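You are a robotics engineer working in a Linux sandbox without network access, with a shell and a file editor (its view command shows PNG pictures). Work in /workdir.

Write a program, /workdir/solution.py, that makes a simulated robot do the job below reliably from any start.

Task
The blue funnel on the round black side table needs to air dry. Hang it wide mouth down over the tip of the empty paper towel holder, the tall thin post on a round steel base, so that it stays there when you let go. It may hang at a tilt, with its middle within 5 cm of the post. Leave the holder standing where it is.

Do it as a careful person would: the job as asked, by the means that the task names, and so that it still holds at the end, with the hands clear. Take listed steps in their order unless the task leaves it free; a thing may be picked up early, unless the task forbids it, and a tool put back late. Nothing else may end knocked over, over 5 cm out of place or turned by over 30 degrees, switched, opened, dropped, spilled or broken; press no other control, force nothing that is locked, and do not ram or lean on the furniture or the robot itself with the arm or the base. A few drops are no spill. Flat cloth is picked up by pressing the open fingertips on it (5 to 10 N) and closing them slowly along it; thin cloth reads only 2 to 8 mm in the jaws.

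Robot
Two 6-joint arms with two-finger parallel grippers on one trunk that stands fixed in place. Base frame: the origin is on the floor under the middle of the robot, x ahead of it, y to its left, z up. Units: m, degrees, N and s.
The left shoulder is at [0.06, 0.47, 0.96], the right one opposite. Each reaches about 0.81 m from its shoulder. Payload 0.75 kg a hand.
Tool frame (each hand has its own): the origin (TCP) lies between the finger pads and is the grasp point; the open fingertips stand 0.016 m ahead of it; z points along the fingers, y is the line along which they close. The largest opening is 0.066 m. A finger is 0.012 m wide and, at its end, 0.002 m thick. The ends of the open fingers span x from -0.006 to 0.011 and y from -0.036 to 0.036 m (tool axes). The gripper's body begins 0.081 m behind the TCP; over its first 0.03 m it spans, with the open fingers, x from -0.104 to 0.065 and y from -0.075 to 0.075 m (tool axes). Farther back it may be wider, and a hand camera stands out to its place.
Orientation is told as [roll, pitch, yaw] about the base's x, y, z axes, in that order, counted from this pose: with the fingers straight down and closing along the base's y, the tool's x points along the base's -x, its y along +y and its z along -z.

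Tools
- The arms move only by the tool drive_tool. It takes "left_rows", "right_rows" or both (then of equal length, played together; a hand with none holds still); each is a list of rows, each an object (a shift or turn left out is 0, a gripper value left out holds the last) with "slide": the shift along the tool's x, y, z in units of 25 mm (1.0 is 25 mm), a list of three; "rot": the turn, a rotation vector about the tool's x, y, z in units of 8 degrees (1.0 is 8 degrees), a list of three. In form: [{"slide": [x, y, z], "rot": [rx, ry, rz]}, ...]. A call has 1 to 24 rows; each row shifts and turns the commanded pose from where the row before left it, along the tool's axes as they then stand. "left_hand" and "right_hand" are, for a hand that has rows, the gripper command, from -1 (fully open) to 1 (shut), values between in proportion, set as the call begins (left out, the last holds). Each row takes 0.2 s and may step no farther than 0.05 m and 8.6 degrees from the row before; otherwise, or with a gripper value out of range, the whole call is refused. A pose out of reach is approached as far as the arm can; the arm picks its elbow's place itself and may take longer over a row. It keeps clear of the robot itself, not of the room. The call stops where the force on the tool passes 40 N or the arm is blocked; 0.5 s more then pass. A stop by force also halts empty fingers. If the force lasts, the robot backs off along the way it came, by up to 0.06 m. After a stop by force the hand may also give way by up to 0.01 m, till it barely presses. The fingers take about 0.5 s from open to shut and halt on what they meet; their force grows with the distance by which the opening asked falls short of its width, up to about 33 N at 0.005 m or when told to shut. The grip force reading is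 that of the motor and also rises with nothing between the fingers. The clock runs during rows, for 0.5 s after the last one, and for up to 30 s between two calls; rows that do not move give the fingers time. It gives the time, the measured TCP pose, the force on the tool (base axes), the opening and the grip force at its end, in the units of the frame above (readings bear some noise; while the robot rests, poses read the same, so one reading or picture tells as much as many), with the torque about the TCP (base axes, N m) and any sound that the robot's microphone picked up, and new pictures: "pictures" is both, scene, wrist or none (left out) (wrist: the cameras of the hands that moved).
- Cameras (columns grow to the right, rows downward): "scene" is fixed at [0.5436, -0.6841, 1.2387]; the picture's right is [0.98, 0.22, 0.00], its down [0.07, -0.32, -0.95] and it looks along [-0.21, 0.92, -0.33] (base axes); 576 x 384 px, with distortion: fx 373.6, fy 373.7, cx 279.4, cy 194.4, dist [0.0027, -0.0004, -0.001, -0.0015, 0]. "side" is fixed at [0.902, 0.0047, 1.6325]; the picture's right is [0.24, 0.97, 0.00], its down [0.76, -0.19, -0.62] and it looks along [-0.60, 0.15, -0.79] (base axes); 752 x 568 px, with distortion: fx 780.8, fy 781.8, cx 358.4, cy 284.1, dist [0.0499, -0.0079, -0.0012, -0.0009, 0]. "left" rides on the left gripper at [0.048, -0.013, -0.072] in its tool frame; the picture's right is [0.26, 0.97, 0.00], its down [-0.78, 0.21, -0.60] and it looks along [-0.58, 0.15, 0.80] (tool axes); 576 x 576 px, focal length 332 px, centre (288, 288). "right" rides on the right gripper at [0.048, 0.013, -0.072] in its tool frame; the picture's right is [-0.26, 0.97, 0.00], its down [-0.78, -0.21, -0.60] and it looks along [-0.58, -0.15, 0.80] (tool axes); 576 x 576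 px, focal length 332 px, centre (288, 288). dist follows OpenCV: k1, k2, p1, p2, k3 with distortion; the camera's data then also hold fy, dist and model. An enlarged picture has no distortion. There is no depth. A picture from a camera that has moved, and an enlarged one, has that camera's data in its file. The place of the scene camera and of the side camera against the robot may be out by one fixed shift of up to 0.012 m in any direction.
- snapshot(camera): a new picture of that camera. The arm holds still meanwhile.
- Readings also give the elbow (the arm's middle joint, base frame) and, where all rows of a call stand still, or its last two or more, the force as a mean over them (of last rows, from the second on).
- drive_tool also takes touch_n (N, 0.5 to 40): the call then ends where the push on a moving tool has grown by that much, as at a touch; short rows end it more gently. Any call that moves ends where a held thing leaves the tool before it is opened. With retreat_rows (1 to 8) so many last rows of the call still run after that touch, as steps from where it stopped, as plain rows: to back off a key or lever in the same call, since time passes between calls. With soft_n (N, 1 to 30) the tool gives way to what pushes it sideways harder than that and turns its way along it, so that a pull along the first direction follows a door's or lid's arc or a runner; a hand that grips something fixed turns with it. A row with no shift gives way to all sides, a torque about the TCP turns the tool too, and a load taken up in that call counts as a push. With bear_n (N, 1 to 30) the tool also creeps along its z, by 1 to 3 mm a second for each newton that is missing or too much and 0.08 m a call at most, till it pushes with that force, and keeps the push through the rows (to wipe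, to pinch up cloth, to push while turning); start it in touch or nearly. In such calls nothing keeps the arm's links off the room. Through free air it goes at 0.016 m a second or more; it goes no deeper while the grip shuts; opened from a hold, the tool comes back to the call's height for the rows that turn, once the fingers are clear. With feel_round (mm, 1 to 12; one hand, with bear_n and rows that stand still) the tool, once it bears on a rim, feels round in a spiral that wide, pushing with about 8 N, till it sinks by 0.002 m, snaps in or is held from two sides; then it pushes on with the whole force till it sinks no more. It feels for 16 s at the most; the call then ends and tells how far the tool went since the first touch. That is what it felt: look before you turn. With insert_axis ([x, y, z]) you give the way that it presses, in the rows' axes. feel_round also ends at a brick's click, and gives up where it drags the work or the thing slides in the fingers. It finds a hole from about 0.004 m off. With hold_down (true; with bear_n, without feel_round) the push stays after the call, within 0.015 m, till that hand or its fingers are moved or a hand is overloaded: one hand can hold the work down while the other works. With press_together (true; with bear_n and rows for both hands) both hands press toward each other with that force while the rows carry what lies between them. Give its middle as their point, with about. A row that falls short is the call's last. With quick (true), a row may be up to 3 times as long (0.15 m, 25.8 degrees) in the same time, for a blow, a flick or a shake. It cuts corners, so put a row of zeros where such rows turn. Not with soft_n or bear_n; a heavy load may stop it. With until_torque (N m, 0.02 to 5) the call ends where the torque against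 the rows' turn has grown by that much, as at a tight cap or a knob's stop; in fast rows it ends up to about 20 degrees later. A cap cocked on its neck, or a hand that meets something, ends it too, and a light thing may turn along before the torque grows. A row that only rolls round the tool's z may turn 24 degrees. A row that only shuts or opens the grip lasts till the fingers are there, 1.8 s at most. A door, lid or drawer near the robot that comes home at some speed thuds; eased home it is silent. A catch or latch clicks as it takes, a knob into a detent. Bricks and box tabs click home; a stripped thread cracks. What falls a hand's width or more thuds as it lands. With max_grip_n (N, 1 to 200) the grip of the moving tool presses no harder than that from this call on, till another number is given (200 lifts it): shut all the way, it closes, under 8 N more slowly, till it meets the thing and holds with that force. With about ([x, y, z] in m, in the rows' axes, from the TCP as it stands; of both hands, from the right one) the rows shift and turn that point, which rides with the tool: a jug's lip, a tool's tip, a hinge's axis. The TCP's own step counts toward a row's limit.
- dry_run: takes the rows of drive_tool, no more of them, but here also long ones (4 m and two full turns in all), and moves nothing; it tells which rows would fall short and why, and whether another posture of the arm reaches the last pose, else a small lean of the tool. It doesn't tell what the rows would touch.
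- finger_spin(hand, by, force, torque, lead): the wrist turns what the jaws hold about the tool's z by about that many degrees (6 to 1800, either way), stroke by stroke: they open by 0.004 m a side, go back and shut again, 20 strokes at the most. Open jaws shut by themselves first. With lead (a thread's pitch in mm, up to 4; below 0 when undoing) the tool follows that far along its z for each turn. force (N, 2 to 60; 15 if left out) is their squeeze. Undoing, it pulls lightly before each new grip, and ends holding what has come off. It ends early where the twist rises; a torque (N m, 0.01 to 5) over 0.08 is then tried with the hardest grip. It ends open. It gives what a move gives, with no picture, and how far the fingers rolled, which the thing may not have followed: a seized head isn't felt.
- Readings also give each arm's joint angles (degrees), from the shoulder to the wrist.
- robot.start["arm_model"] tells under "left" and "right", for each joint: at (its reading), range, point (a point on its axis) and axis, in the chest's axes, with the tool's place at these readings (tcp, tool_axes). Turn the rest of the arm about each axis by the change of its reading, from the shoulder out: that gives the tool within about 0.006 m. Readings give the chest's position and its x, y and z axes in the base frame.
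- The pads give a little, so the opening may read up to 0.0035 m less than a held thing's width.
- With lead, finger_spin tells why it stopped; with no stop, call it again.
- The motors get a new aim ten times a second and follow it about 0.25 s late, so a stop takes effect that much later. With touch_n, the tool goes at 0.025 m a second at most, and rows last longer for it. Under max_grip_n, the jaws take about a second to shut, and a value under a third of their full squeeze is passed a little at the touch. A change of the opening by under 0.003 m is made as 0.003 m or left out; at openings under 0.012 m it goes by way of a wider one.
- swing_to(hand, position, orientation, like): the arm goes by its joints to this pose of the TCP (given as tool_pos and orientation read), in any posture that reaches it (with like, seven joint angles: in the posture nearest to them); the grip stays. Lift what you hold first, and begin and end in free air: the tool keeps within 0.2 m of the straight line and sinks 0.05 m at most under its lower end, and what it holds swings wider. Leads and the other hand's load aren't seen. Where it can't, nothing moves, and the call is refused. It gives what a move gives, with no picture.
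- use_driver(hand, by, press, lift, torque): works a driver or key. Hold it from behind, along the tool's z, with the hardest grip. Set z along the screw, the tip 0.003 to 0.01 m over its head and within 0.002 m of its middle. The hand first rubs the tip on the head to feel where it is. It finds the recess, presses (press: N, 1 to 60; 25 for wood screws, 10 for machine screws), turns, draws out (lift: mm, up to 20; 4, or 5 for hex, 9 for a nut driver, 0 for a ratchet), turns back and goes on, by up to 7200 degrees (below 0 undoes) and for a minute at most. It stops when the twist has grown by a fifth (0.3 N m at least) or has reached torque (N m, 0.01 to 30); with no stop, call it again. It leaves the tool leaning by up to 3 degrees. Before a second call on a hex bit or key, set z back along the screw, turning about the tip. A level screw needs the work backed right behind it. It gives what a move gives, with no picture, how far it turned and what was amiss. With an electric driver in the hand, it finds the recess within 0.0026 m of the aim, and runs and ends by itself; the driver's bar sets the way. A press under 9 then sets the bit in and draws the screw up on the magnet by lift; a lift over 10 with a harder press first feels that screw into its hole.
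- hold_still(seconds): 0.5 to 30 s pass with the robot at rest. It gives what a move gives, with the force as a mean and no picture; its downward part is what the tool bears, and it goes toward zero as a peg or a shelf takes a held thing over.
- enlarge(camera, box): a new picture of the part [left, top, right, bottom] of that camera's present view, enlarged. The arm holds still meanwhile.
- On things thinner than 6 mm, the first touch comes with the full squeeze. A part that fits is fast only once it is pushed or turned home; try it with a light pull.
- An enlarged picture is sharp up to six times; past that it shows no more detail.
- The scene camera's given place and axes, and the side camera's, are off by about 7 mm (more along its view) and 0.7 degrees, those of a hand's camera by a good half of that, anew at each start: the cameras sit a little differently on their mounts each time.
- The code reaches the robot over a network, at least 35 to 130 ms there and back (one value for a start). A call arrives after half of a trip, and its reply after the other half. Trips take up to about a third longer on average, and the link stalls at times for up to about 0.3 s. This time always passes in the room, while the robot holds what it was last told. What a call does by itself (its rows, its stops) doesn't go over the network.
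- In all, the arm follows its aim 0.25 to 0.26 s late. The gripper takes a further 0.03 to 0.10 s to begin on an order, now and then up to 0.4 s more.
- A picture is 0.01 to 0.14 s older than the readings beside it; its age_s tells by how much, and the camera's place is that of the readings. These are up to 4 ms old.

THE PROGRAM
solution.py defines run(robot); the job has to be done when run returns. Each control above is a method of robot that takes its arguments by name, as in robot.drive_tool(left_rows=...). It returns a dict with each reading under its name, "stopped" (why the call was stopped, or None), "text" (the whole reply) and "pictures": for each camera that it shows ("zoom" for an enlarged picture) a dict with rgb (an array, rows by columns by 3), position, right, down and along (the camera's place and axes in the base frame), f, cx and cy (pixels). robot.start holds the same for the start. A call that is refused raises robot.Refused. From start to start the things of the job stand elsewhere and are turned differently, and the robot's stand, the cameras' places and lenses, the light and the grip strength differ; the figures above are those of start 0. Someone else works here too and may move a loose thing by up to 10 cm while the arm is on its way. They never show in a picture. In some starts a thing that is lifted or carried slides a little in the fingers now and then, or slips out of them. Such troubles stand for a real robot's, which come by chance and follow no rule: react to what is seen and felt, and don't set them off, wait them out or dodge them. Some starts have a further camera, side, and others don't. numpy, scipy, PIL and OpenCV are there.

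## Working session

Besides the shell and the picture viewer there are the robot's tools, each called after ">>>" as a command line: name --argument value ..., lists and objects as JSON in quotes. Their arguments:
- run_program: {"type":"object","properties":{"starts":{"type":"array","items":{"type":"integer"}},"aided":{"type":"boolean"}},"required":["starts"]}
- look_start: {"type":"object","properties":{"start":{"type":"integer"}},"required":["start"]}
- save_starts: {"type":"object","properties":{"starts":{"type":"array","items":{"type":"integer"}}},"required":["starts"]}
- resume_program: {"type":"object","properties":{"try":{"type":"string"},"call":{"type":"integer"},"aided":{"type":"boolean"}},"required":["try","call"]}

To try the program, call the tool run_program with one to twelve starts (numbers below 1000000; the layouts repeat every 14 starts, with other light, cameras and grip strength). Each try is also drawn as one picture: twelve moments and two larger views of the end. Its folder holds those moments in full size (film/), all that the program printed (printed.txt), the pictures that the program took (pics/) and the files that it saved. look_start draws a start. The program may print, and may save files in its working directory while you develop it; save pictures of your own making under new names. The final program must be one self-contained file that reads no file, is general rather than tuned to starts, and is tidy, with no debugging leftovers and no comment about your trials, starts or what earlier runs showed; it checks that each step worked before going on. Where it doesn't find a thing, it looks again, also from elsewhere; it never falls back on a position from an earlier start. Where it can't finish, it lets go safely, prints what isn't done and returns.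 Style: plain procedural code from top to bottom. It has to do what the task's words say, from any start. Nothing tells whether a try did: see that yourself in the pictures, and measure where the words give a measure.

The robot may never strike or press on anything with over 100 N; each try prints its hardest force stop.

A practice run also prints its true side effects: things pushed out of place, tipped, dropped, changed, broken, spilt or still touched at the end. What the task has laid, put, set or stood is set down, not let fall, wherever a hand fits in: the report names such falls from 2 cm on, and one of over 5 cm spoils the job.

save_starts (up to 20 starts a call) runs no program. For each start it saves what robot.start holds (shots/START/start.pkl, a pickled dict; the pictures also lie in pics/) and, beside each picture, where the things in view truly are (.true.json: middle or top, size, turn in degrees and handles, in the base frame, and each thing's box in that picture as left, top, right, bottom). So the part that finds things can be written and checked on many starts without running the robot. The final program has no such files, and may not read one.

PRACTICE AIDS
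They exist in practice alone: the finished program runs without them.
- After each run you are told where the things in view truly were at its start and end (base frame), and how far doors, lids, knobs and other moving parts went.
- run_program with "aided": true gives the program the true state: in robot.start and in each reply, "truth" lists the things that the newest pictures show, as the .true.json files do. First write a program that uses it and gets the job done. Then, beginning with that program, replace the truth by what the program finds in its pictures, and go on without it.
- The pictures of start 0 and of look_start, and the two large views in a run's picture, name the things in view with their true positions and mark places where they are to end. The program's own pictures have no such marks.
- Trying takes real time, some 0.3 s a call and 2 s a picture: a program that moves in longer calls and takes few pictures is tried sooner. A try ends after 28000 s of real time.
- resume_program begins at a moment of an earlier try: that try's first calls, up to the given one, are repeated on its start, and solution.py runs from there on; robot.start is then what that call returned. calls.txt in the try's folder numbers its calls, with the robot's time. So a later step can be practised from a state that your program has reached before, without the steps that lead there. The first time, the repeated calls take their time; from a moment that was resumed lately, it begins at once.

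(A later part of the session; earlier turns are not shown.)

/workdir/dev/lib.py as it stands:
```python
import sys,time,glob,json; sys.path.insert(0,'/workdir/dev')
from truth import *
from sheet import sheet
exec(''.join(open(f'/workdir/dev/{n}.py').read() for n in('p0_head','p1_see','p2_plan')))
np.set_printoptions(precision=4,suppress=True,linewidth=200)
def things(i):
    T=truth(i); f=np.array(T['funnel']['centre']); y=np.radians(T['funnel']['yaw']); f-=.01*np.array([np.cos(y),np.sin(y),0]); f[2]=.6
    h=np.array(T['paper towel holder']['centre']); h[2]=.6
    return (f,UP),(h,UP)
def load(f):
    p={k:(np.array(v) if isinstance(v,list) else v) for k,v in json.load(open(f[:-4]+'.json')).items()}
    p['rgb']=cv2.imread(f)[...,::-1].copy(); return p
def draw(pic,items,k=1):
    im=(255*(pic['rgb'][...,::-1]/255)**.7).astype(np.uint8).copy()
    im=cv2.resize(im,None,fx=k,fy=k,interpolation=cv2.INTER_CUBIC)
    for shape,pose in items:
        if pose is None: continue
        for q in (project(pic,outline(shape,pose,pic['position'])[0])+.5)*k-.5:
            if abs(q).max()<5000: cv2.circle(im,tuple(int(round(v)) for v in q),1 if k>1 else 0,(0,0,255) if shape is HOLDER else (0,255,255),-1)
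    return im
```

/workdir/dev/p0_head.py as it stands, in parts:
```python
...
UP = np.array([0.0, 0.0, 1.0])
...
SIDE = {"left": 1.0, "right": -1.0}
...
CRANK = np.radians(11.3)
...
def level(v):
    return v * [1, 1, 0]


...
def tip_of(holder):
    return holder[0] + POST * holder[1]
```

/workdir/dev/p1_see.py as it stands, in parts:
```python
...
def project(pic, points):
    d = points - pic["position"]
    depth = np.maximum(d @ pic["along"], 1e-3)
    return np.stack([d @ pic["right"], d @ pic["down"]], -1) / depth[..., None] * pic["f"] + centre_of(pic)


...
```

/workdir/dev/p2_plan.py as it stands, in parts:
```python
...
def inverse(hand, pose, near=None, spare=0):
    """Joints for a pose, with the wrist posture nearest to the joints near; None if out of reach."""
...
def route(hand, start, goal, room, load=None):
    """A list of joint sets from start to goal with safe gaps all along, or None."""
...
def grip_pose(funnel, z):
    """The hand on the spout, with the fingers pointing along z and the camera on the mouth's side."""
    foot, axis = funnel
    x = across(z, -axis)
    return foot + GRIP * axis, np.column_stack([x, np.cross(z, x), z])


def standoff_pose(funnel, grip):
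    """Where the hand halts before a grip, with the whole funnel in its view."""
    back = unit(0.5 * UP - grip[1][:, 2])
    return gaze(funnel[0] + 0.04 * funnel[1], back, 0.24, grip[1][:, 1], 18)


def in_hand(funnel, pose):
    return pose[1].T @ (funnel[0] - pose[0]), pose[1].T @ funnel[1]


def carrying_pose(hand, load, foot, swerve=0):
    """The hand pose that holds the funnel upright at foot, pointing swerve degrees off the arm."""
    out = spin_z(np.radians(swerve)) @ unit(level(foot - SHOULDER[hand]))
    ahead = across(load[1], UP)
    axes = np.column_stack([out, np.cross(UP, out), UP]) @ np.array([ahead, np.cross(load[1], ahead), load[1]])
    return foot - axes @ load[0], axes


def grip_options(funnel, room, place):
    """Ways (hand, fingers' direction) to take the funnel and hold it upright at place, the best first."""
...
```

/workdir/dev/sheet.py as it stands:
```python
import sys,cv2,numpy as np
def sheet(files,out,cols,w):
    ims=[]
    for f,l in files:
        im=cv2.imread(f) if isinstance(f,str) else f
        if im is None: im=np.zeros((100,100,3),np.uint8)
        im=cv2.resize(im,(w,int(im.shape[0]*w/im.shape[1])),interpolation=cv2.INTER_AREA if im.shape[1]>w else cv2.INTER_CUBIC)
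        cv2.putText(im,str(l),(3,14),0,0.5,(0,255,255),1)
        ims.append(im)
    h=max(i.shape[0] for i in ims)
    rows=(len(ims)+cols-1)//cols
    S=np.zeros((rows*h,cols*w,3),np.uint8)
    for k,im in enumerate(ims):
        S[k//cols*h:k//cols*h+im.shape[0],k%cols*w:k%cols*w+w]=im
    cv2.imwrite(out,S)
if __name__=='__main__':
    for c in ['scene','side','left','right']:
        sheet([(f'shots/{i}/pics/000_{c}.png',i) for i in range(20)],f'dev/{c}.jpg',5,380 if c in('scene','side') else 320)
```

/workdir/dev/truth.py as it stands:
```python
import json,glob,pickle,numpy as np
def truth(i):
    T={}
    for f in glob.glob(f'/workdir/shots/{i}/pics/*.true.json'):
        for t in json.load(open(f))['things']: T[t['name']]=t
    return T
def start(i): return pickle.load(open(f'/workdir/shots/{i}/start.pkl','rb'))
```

View /workdir/dev/b.jpg

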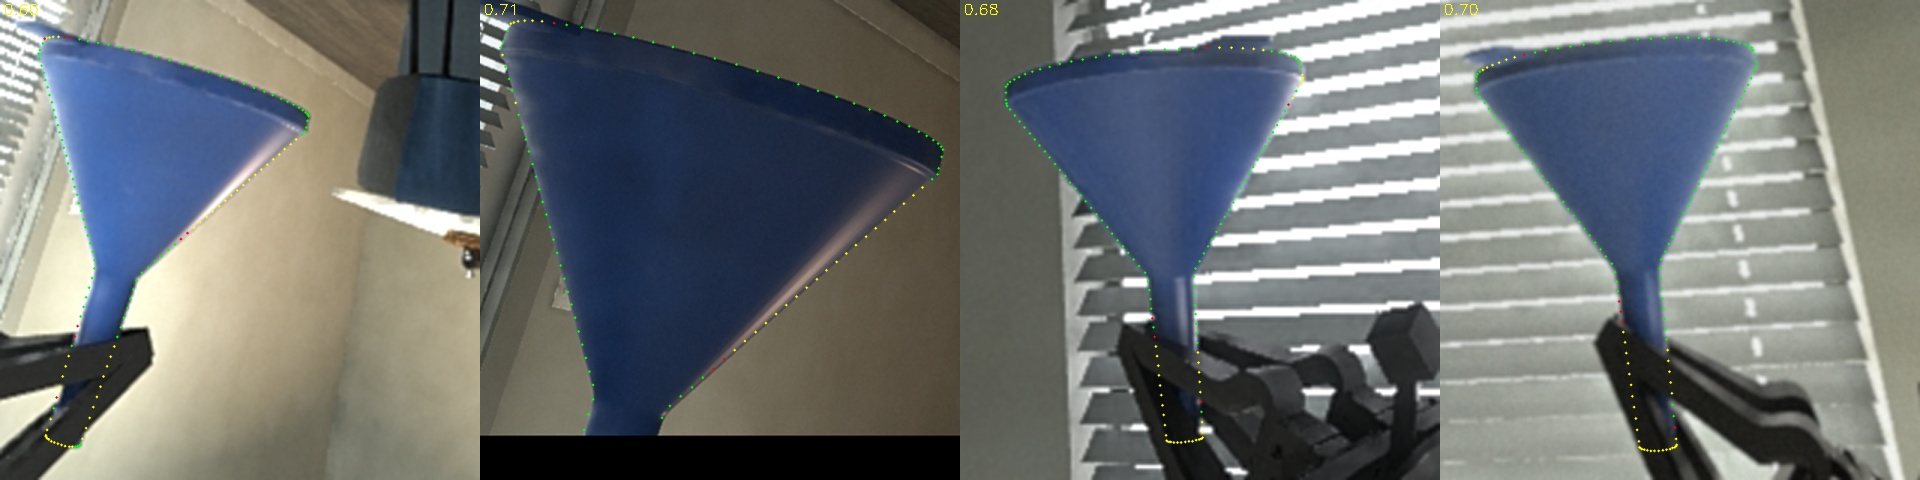

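View /workdir/dev/a.jpg

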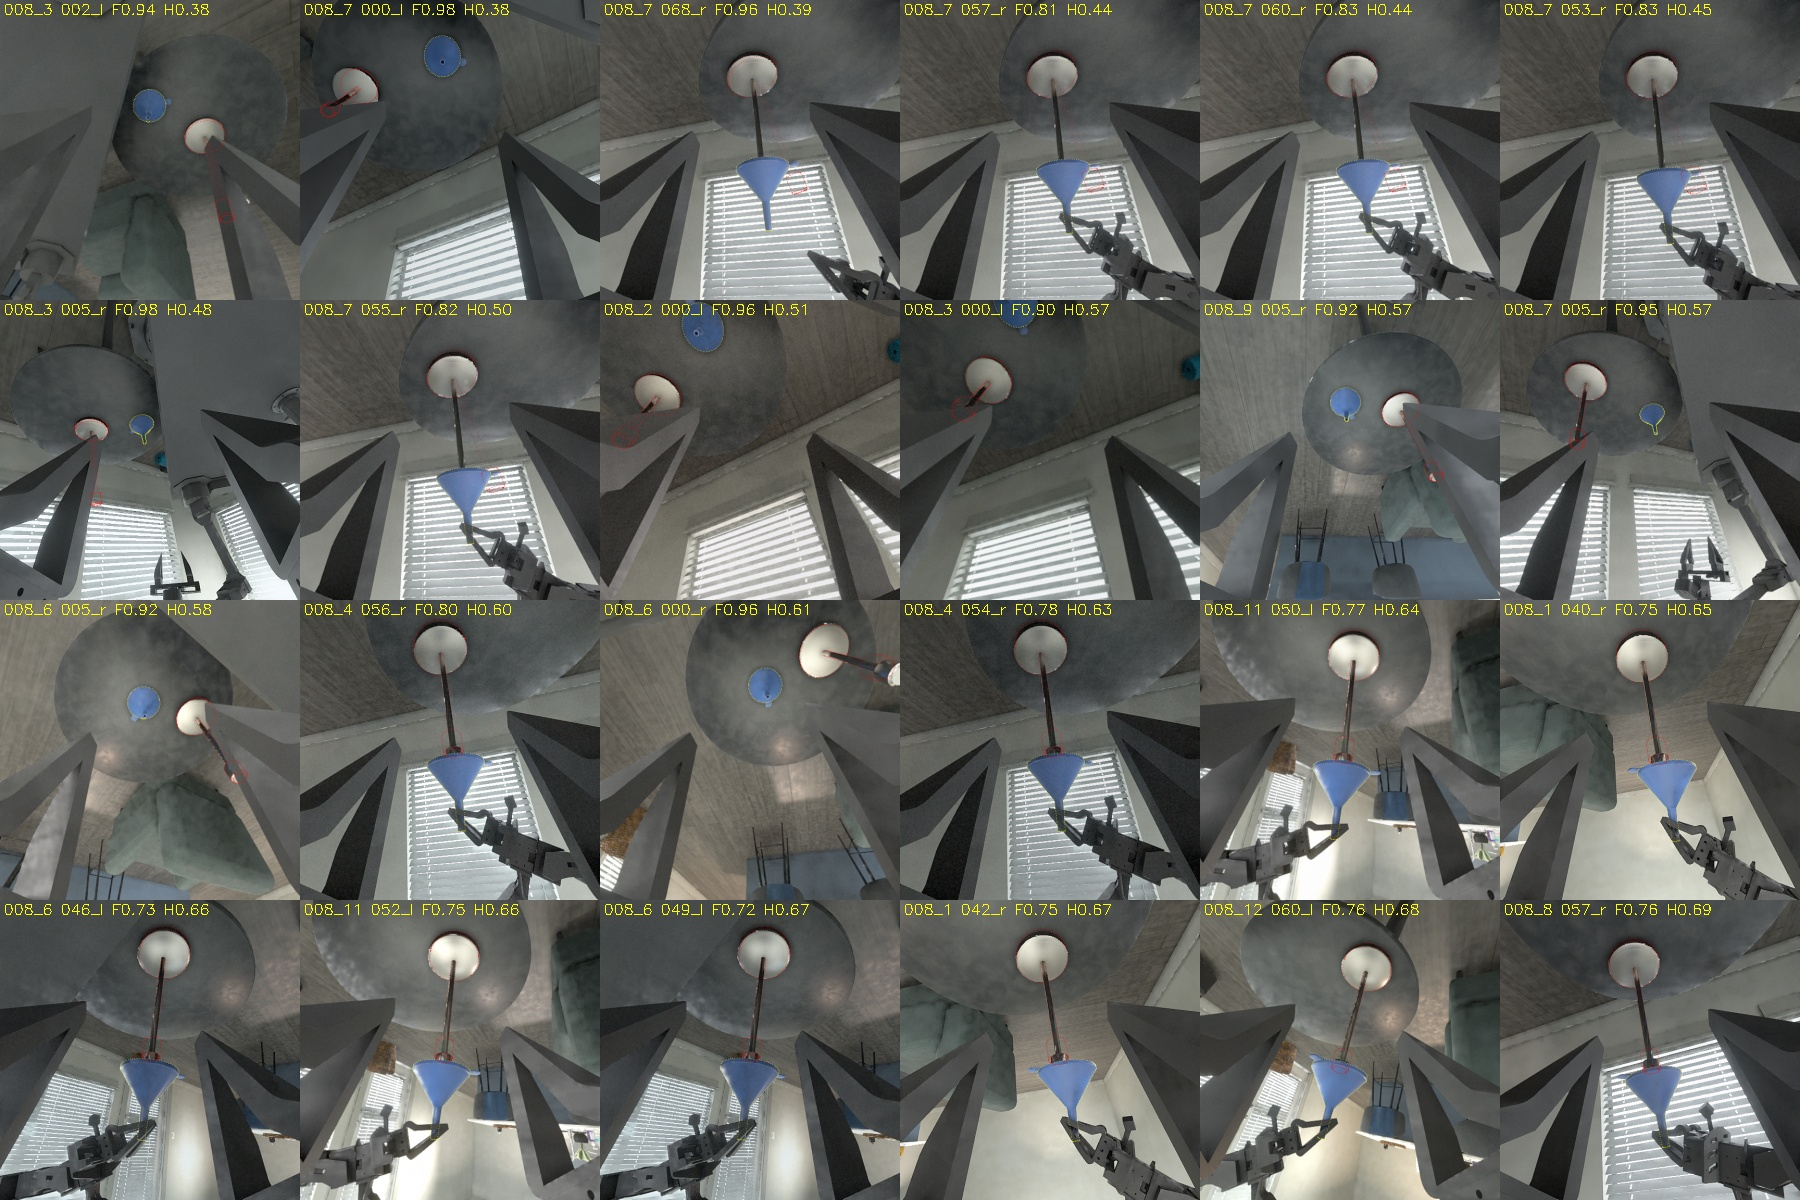

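```bash
cd /workdir/dev && cat t_plan.py; cat > t4.py <<'E'
from lib import *
for i in range(14):
    for j in (i,i+14):
        f,h=things(j); print(j,f[0][:2],h[0][:2],round(np.linalg.norm(f[0]-h[0]),3),end=' | ')
    print()
E
python3 t4.py; cat ../shots/0/pics/*scene*.true.json | head -40; for i in 1 2 3 4 5 6 7 8 9 10 11 12; do echo $i; grep -c PLAN ../runs/008_start$i/log.txt;  grep PLAN ../runs/008_start$i/log.txt | tail -1 | cut -c1-150; done
```

```text
import sys,time; sys.path.insert(0,'dev')
from truth import *
exec(open('dev/p0_head.py').read()+open('dev/p2_plan.py').read())
def jq(s,h):
    a=np.radians(s[h+'_joint angles']); m=-SIDE[h]
    return np.array([m*a[0],a[1]+CRANK,a[1]+a[3],m*a[4],a[5],m*a[6]])
def things(i):
    T=truth(i); f=np.array(T['funnel']['centre']); y=np.radians(T['funnel']['yaw']); f-=.01*np.array([np.cos(y),np.sin(y),0]); f[2]=.6
    h=np.array(T['paper towel holder']['centre']); h[2]=.6
    return (f,UP),(h,UP)
def plan(i,f,h,v=True):
    s=start(i); room={'holder':h,'funnel':f}; place=tip_of(h)+.035*UP
    t=time.time(); o=grip_options(f,room,place)
    for n,(hand,hd,sl) in enumerate(o[:8]):
        g=grip_pose(f,hd,sl); q=inverse(hand,g); b=inverse(hand,standoff_pose(f,g),q); l=inverse(hand,(g[0]+.05*UP,g[1]),q)
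        ld=in_hand(f,g); ov=inverse(hand,carrying_pose(hand,ld,place),l)
        r1=route(hand,jq(s,hand),b,room); r2=route(hand,l,ov,room,ld)
        if r1 and r2:
            if v: print(i,len(o),n,hand,sl,round(angle(hd,level(f[0]-SHOULDER[hand]))),len(r1),len(r2),gaps(hand,q,room).round(3)[0][:3],np.degrees(q).round(),spare_range(np.array([q,ov])).round(),round(time.time()-t,2))
            return True
    if v: print(i,'none',len(o))
    return False
if __name__=='__main__':
    s=start(0)
    for h in HANDS: print(forward(h,jq(s,h))[0]-s[h+'_tool_pos'])
    for i in range(14): plan(i,*things(i))
    for i in range(14):
        f,h=things(i); bad=[]
        for a in range(0,360,45):
            g=(f[0]+.09*np.array([np.cos(np.radians(a)),np.sin(np.radians(a)),0]),UP)
            if np.linalg.norm(g[0]-h[0])>.135 and not plan(i,g,h,False): bad.append((a,g[0][:2].round(2).tolist()))
        print(i,bad)
0 [ 0.3663 -0.0194] [0.625 0.167] 0.319 | 14 [ 0.3663 -0.0194] [0.625 0.167] 0.319 | 
1 [ 0.3772 -0.0691] [0.539 0.143] 0.267 | 15 [ 0.3772 -0.0691] [0.539 0.143] 0.267 | 
2 [0.317 0.201] [0.55  0.071] 0.267 | 16 [0.317 0.201] [0.55  0.071] 0.267 | 
3 [0.2546 0.1866] [0.487 0.152] 0.235 | 17 [0.2546 0.1866] [0.487 0.152] 0.235 | 
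4 [0.4017 0.1767] [0.565 0.012] 0.232 | 18 [0.4017 0.1767] [0.565 0.012] 0.232 | 
5 [0.3747 0.0596] [ 0.599 -0.026] 0.24 | 19 [0.3747 0.0596] [ 0.599 -0.026] 0.24 | 
6 [ 0.4    -0.1902] [0.338 0.002] 0.202 | 20 [ 0.4    -0.1902] [0.338 0.002] 0.202 | 
7 [0.3115 0.2   ] [ 0.487 -0.056] 0.31 | 21 [0.3115 0.2   ] [ 0.487 -0.056] 0.31 | 
8 [0.3725 0.0783] [0.699 0.1  ] 0.327 | 22 [0.3725 0.0783] [0.699 0.1  ] 0.327 | 
9 [ 0.5504 -0.2152] [0.546 0.003] 0.218 | 23 [ 0.5504 -0.2152] [0.546 0.003] 0.218 | 
10 [0.447 0.215] [ 0.565 -0.006] 0.251 | 24 [0.447 0.215] [ 0.565 -0.006] 0.251 | 
11 [ 0.6073 -0.1594] [0.532 0.082] 0.253 | 25 [ 0.6073 -0.1594] [0.532 0.082] 0.253 | 
12 [ 0.6278 -0.2161] [0.461 0.1  ] 0.357 | 26 [ 0.6278 -0.2161] [0.461 0.1  ] 0.357 | 
13 [ 0.5961 -0.2496] [0.425 0.024] 0.323 | 27 [ 0.5961 -0.2496] [0.425 0.024] 0.323 | 
{"time_s": 0.0, "things": [{"name": "funnel", "centre": [0.357, -0.023, 0.662], "size": [0.135, 0.115, 0.125], "yaw": -159.0, "tilt": 0, "foot_top_z": [0.6, 0.725], "box": [236, 312, 294, 379]}, {"name": "paper towel holder", "centre": [0.625, 0.167, 0.776], "size": [0.146, 0.146, 0.353], "yaw": -107.0, "tilt": 0, "foot_top_z": [0.6, 0.953], "box": [354, 194, 413, 342]}]}1
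1
PLAN left 50 0 (array([ 0.367 , -0.0658,  0.5984]), array([0., 0., 1.])) [0.537  0.1476 0.5984]
2
2
PLAN left 50 30 (array([0.3235, 0.2037, 0.6011]), array([0., 0., 1.])) [0.5319 0.0794 0.6011]
3
1
PLAN left 40 60 (array([0.2749, 0.2014, 0.5994]), array([0., 0., 1.])) [0.4903 0.1488 0.5994]
4
2
PLAN left 65 15 (array([0.39  , 0.1746, 0.5992]), array([0., 0., 1.])) [0.578  0.0058 0.5992]
5
1
PLAN right 65 15 (array([0.359 , 0.0572, 0.5959]), array([0., 0., 1.])) [ 0.6016 -0.0165  0.5959]
6
1
PLAN right 50 0 (array([ 0.4225, -0.204 ,  0.5998]), array([0., 0., 1.])) [ 0.3224 -0.0139  0.5998]
7
2
PLAN left 60 45 (array([0.2977, 0.2041, 0.5822]), array([0., 0., 1.])) [ 0.4727 -0.0766  0.5822]
8
2
PLAN left 70 30 (array([0.3205, 0.105 , 0.5965]), array([0., 0., 1.])) [0.6886 0.1203 0.5965]
9
2
PLAN right 60 0 (array([ 0.5803, -0.2512,  0.5986]), array([0., 0., 1.])) [0.5386 0.0231 0.5986]
10
1
PLAN left 60 0 (array([0.4497, 0.2147, 0.5964]), array([0., 0., 1.])) [ 0.5578 -0.0029  0.5964]
11
1
PLAN right 70 0 (array([ 0.6028, -0.1402,  0.5973]), array([0., 0., 1.])) [0.5318 0.094  0.5973]
12
2
PLAN right 60 0 (array([ 0.5437, -0.155 ,  0.5926]), array([0., 0., 1.])) [0.4595 0.0922 0.5926]
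```

```bash
cd /workdir/dev && cat > t_plan.py <<'E'
from lib import *
from multiprocessing import Pool
def jq(s,h):
    a=np.radians(s[h+'_joint angles']); m=-SIDE[h]
    return np.array([m*a[0],a[1]+CRANK,a[1]+a[3],m*a[4],a[5],m*a[6]])
S=start(0)
def plan(a):
    f,h=a
    room={'holder':h,'funnel':f}; place=tip_of(h)+.065*UP
    t=time.time(); o=grip_options(f,room,place)
    for n,(hand,z) in enumerate(o[:25]):
        g=grip_pose(f,z); q=inverse(hand,g); b=inverse(hand,standoff_pose(f,g),q); l=inverse(hand,(g[0]+.05*UP,g[1]),q)
        ld=in_hand(f,g); ov=inverse(hand,carrying_pose(hand,ld,place),l)
        if ov is not None and route(hand,jq(S,hand),b,room) and route(hand,l,ov,room,ld): return 1,len(o),n,time.time()-t
    return 0,len(o),0,time.time()-t
if __name__=='__main__':
    rng=np.random.default_rng(0); A=[]
    lying=len(sys.argv)>1
    for i in range(14):
        f,h=things(i)
        for k in range(16):
            a=rng.uniform(0,6.28); g=f[0]+rng.uniform(.05,.1)*np.array([np.cos(a),np.sin(a),0])+rng.normal(0,.01,3)*[1,1,0]
            ax=UP
            if lying:
                b=rng.uniform(0,6.28); ax=np.array([.927*np.cos(b),.927*np.sin(b),-.375]); g=g+[0,0,.0533]-.04*level(ax)
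            if np.linalg.norm(g-h[0])>.135: A.append((i,((g,ax),h)))
    R=Pool(2).map(plan,[a[1] for a in A])
    print(len(R),np.mean(R,0),np.max(R,0))
    for a,r in zip(A,R):
        if not r[0] and not lying: print(a[0],a[1][0][0][:2].round(2),a[1][1][0][:2],r[1])
E
export OMP_NUM_THREADS=1 OPENBLAS_NUM_THREADS=1; time python3 t_plan.py; python3 t_plan.py lying
```

```text
222 [ 0.9369 45.1261  0.0901  0.0835] [  1.     146.       7.       0.6236]
1 [ 0.46 -0.1 ] [0.539 0.143] 0
1 [ 0.41 -0.17] [0.539 0.143] 0
1 [ 0.45 -0.1 ] [0.539 0.143] 0
1 [ 0.41 -0.14] [0.539 0.143] 0
3 [0.16 0.23] [0.487 0.152] 0
3 [0.19 0.19] [0.487 0.152] 5
11 [ 0.67 -0.12] [0.532 0.082] 0
11 [ 0.64 -0.1 ] [0.532 0.082] 0
11 [ 0.69 -0.15] [0.532 0.082] 0
11 [ 0.65 -0.1 ] [0.532 0.082] 0
11 [ 0.7  -0.15] [0.532 0.082] 0
12 [ 0.71 -0.18] [0.461 0.1  ] 0
12 [ 0.7  -0.15] [0.461 0.1  ] 0
12 [ 0.71 -0.17] [0.461 0.1  ] 0
223 [0.3632 6.0717 0.4888 0.0961] [ 1.     28.     18.      1.0256]
real	0m10.153s
user	0m18.738s
sys	0m0.059s
```

```bash
cd /workdir && for i in 1 2 3 4 5 6 7 8 9 10 11 12; do grep -B2 -A1 "_hand': 1}" runs/008_start$i/log.txt | grep -v "0.3}" | cut -c1-170; done; cd dev; python3 -c "
from lib import *
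s=start(0)
for j in s['arm_model']['left']['joints'] if 'joints' in s['arm_model']['left'] else s['arm_model']['left']: print(j)
"
```

```text
  funnel 0.93 [ 0.3761 -0.0647  0.5955] tilt 4.2 grip in tool [-0.3  2.2 -0.1] axis [-0.81  0.   -0.58]
   t20.4 l 3 rows {'left_hand': 1} at [0.3779, -0.0726, 0.695] q [59, 60, 0, 82, -5, -12, 4] F 16 w 0.0141 
   t22.0 l 5 rows  at [0.3744, -0.0664, 0.7252] q [59, 54, 0, 85, -8, -8, 7] F 21 w 0.0141 
  funnel 1.00 [0.3359 0.2084 0.6054] tilt 0.5 grip in tool [ 1.6 -1.5  0. ] axis [-0.76  0.01 -0.64]
   t27.7 l 3 rows {'left_hand': 1} at [0.3383, 0.2084, 0.7063] q [25, 44, 0, 133, -51, -48, 2] F 7 w 0.0146 
   t29.4 l 5 rows  at [0.3379, 0.2083, 0.753] q [26, 33, 0, 137, -57, -44, 12] F 16 w 0.0146 
  funnel 0.95 [0.2662 0.1835 0.6054] tilt 3.4 grip in tool [-0.6  0.   0.5] axis [-0.64  0.   -0.76]
   t31.2 l 3 rows {'left_hand': 1} at [0.262, 0.1861, 0.7052] q [33, 40, 0, 129, 88, 39, -168] F 11 w 0.0166 
   t32.8 l 5 rows  at [0.2618, 0.1873, 0.751] q [33, 30, 0, 131, 78, 40, -155] F 15 w 0.0166 
  funnel 1.00 [0.3798 0.1656 0.5998] tilt 2.6 grip in tool [ 0.4  0.2 -1.5] axis [-0.92 -0.   -0.39]
   t22.2 l 3 rows {'left_hand': 1} at [0.3846, 0.1621, 0.6992] q [35, 55, 0, 126, -22, -65, 2] F 8 w 0.0152 
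   t23.9 l 5 rows  at [0.3804, 0.1639, 0.7409] q [35, 45, 0, 131, -23, -60, 5] F 18 w 0.0152 
  funnel 0.96 [0.3764 0.0575 0.5988] tilt 2.8 grip in tool [ 0.2  1.1 -0.4] axis [-0.92  0.   -0.39]
   t18.5 r 3 rows {'right_hand': 1} at [0.3756, 0.0631, 0.6985] q [53, 63, 0, 86, -34, -37, 17] F 12 w 0.014 
   t20.1 r 5 rows  at [0.3731, 0.0598, 0.7322] q [53, 57, 0, 90, -37, -34, 20] F 18 w 0.014 
  funnel 0.98 [ 0.3941 -0.1782  0.6031] tilt 2.1 grip in tool [-1.5 -0.5 -1.7] axis [-0.78  0.   -0.63]
   t20.9 r 3 rows {'right_hand': 1} at [0.3993, -0.1792, 0.7025] q [43, 46, 0, 127, 8, -43, 1] F 7 w 0.0144 
   t22.5 r 5 rows  at [0.3961, -0.1818, 0.7435] q [43, 36, 0, 131, 9, -36, 0] F 17 w 0.0144 
  funnel 1.00 [0.2864 0.1921 0.6107] tilt 1.5 grip in tool [ 3.  -1.9 -1.1] axis [-0.88  0.   -0.48]
   t27.8 l 3 rows {'left_hand': 1} at [0.2873, 0.187, 0.7113] q [25, 49, 0, 132, -67, -60, -1] F 7 w 0.0144 
   t29.3 l 5 rows  at [0.2848, 0.1871, 0.7579] q [25, 39, 0, 136, -72, -58, 6] F 15 w 0.0144 
  funnel 0.97 [0.3292 0.1178 0.6151] tilt 2.1 grip in tool [ 1.3 -1.2 -0.2] axis [-0.95 -0.01 -0.31]
   t23.2 l 3 rows {'left_hand': 1} at [0.3299, 0.1131, 0.7158] q [34, 55, 0, 120, -52, -67, 4] F 10 w 0.0148 
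   t24.8 l 5 rows  at [0.3269, 0.1146, 0.7589] q [34, 46, 0, 125, -54, -64, 9] F 17 w 0.0148 
  funnel 0.97 [ 0.5737 -0.2794  0.5968] tilt 6.3 grip in tool [-1.1 -0.6 -2.1] axis [-0.91 -0.01 -0.42]
   t37.0 r 3 rows {'right_hand': 1} at [0.5812, -0.2688, 0.693] q [20, 57, 0, 103, -4, -40, -2] F 8 w 0.014 
   t38.5 r 5 rows  at [0.576, -0.2705, 0.7299] q [20, 49, 0, 108, -4, -36, -2] F 18 w 0.0111 
  funnel 0.96 [0.4473 0.2148 0.5947] tilt 5.6 grip in tool [ 0.4  1.2 -0.2] axis [-0.91 -0.01 -0.42]
   t18.6 l 3 rows {'left_hand': 1} at [0.454, 0.2074, 0.6929] q [34, 53, 0, 122, 0, -55, 0] F 9 w 0.0132 
   t20.1 l 5 rows  at [0.4512, 0.2098, 0.7336] q [34, 44, 0, 127, 0, -50, 0] F 16 w 0.0132 
  funnel 0.95 [ 0.6177 -0.1669  0.6098] tilt 1.3 grip in tool [ 3.4  2.6 -0.1] axis [-0.94  0.   -0.35]
   t18.0 r 3 rows {'right_hand': 1} at [0.618, -0.1679, 0.7121] q [27, 64, 0, 86, -6, -40, 2] F 15 w 0.0123 
   t19.5 r 5 rows  at [0.6126, -0.171, 0.7435] q [27, 57, 0, 91, -6, -37, 3] F 20 w 0.0122 
  funnel 1.00 [ 0.5413 -0.1391  0.6032] tilt 3.5 grip in tool [ 3.  -2.7  0.1] axis [-0.9  -0.01 -0.45]
   t38.3 r 3 rows {'right_hand': 1} at [0.5463, -0.1315, 0.706] q [36, 57, 0, 96, 4, -33, -3] F 12 w 0.0126 
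   t39.9 r 5 rows  at [0.5418, -0.134, 0.74] q [36, 50, 0, 100, 4, -29, -3] F 20 w 0.0126 
at
range
point
axis
slides
tcp
tool_axes
```

```bash
cd /workdir/dev; python3 -c "
from lib import *
s=start(0)
print(s['arm_model']['left']['range'])
print(s['arm_model']['right']['range'])
"; tail -30 ../runs/008_start8/log.txt | cut -c1-200
```

```text
[[-175.0, 175.0], [-104.0, 70.0], [0.0, 0.0], [2.0, 178.0], [-175.0, 175.0], [-105.0, 126.0], [-175.0, 175.0]]
[[-175.0, 175.0], [-104.0, 70.0], [0.0, 0.0], [2.0, 178.0], [-175.0, 175.0], [-105.0, 126.0], [-175.0, 175.0]]
WATCH depth,beside [-38.1   7.1] tilt 0.6 rel [  5.8   2.  100.7] true [  4.7  -0.  100.5] tilt 0 ERR [1.1 2.  0.2]
   t42.1 l 1 rows  at [0.6942, 0.0858, 1.0965] q [32, 43, 0, 45, -14, 17, 11] F 23 w 0.0126 
   t43.3 l 3 rows  at [0.6932, 0.086, 1.0985] q [32, 43, 0, 45, -14, 17, 11] F 33 w 0.0126 
   t44.3 l 2 rows  at [0.6895, 0.0882, 1.1137] q [32, 41, 0, 46, -15, 17, 11] F 35 w 0.0126 
  funnel 0.74 [0.6986 0.1159 1.0065] tilt 3.1
  holder 0.89 [0.6959 0.1144 0.6007] tilt 2.4
WATCH depth,beside [-41.    1.3] tilt 0.8 rel [ -1.9  -0.2 103.5] true [ -3.3  -1.  103.5] tilt 1 ERR [ 1.4  0.8 -0. ]
   t46.9 l 7 rows  at [0.6902, 0.0885, 1.0705] q [32, 42, 0, 54, -31, 8, 28] F 21 w 0.0126 
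   t47.8 l 2 rows  at [0.6898, 0.0879, 1.0674] q [32, 42, 0, 55, -32, 7, 28] F 17 w 0.0126 
   t48.6 l 1 rows  at [0.6893, 0.0884, 1.0661] q [32, 42, 0, 55, -30, 8, 27] F 17 w 0.0126 
  funnel 0.75 [0.7037 0.1183 0.9587] tilt 3.9
WATCH depth,beside [5.9 1.4] tilt 0.8 rel [-0.9  1.1 56.6] true [-1.5 -0.  56.5] tilt 1 ERR [0.5 1.1 0.1]
   t50.8 l 5 rows  at [0.69, 0.088, 1.0505] q [32, 42, 0, 57, -60, 5, 57] F 3 w 0.0126 
   t52.0 l 3 rows  at [0.6891, 0.0853, 1.034] q [32, 43, 0, 58, -62, 4, 59] F 3 w 0.0126 
  funnel 0.71 [0.7036 0.1172 0.9281] tilt 3.7
WATCH depth,beside [37.3  3.1] tilt 1.6 rel [ 0.5  2.8 25.2] true [ 0.3  2.  25.5] tilt 2 ERR [ 0.1  0.8 -0.3]
   t54.3 l 5 rows  at [0.6898, 0.0836, 1.0154] q [33, 45, 0, 59, -90, 4, 87] F 5 w 0.0126 
  funnel 0.75 [0.7115 0.1187 0.9163] tilt 5.5
WATCH depth,beside [49.6  7.4] tilt 3.0 rel [ 5.5  4.1 13.2] true [ 5.2  3.  13.5] tilt 3 ERR [ 0.3  1.1 -0.3]
   t55.9 l 2 rows  at [0.6843, 0.0794, 1.0072] q [33, 44, 0, 60, -103, 5, 100] F 5 w 0.0126 
   t56.7 l 1 rows  at [0.6834, 0.0783, 1.0067] q [33, 45, 0, 60, -101, 5, 98] F 4 w 0.0126 
   t57.7 l 2 rows  at [0.6824, 0.0781, 1.0059] q [34, 44, 0, 60, -98, 6, 96] F 10 w 0.0126 
  funnel 0.74 [0.7054 0.1122 0.909 ] tilt 4.8
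WATCH depth,beside [56.1  1.8] tilt 2.7 rel [-0.  -1.7  6.4] true [-1.  -3.   6.5] tilt 3 ERR [ 1.   1.3 -0.1]
   t59.8 l 3 rows {'left_hand': 0.4} at [0.6822, 0.078, 1.0063] q [34, 44, 0, 61, -98, 6, 96] F 9 w 0.0196 
   t61.4 l 3 rows {'left_hand': -1} at [0.6823, 0.078, 1.0069] q [34, 44, 0, 61, -99, 6, 96] F 8 w 0.0661 
   t64.0 l 10 rows  at [0.5979, 0.123, 1.0691] q [35, 21, 0, 88, -126, 8, 125] F 20 w 0.0661 
  funnel 0.89 [0.7077 0.1191 0.9052] tilt 7.2
WATCH depth,beside [59.7  0.4] tilt 5.0 rel [-0.2 -0.6  2.7] true [-0.8 -2.   2.5] tilt 6 ERR [0.6 1.4 0.2]
Done: the funnel hangs on the post.
```

```bash
cd /workdir/dev; cat > t5.py <<'E'
from lib import *
ims=[]
X,Y=np.meshgrid(np.linspace(1.05,-.05,440),np.linspace(.55,-.55,440),indexing='ij')
P=np.stack([X,Y,0*X+.6],-1)
for i in range(14):
    s=start(i)['pictures']; p=s.get('side') or start(i+14)['pictures'].get('side') or s['scene']
    p={k:(np.array(v) if isinstance(v,list) else v) for k,v in p.items()}
    px=project(p,P).astype(np.float32); im=cv2.remap(p['rgb'][...,::-1].copy(),px[...,0],px[...,1],cv2.INTER_LINEAR)
    im=(255*(im/255)**.6).astype(np.uint8)
    for x in np.arange(.1,1,.2):
        for y in np.arange(-.4,.41,.2): cv2.circle(im,(int((.55-y)*400),int((1.05-x)*400)),2,(0,255,255) if abs(y)+abs(x-.5)>.01 else (0,0,255),-1)
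    ims.append((im,str(i)))
sheet(ims,'a.jpg',5,360)
E
python3 t5.py
```

```text
(no output)
```

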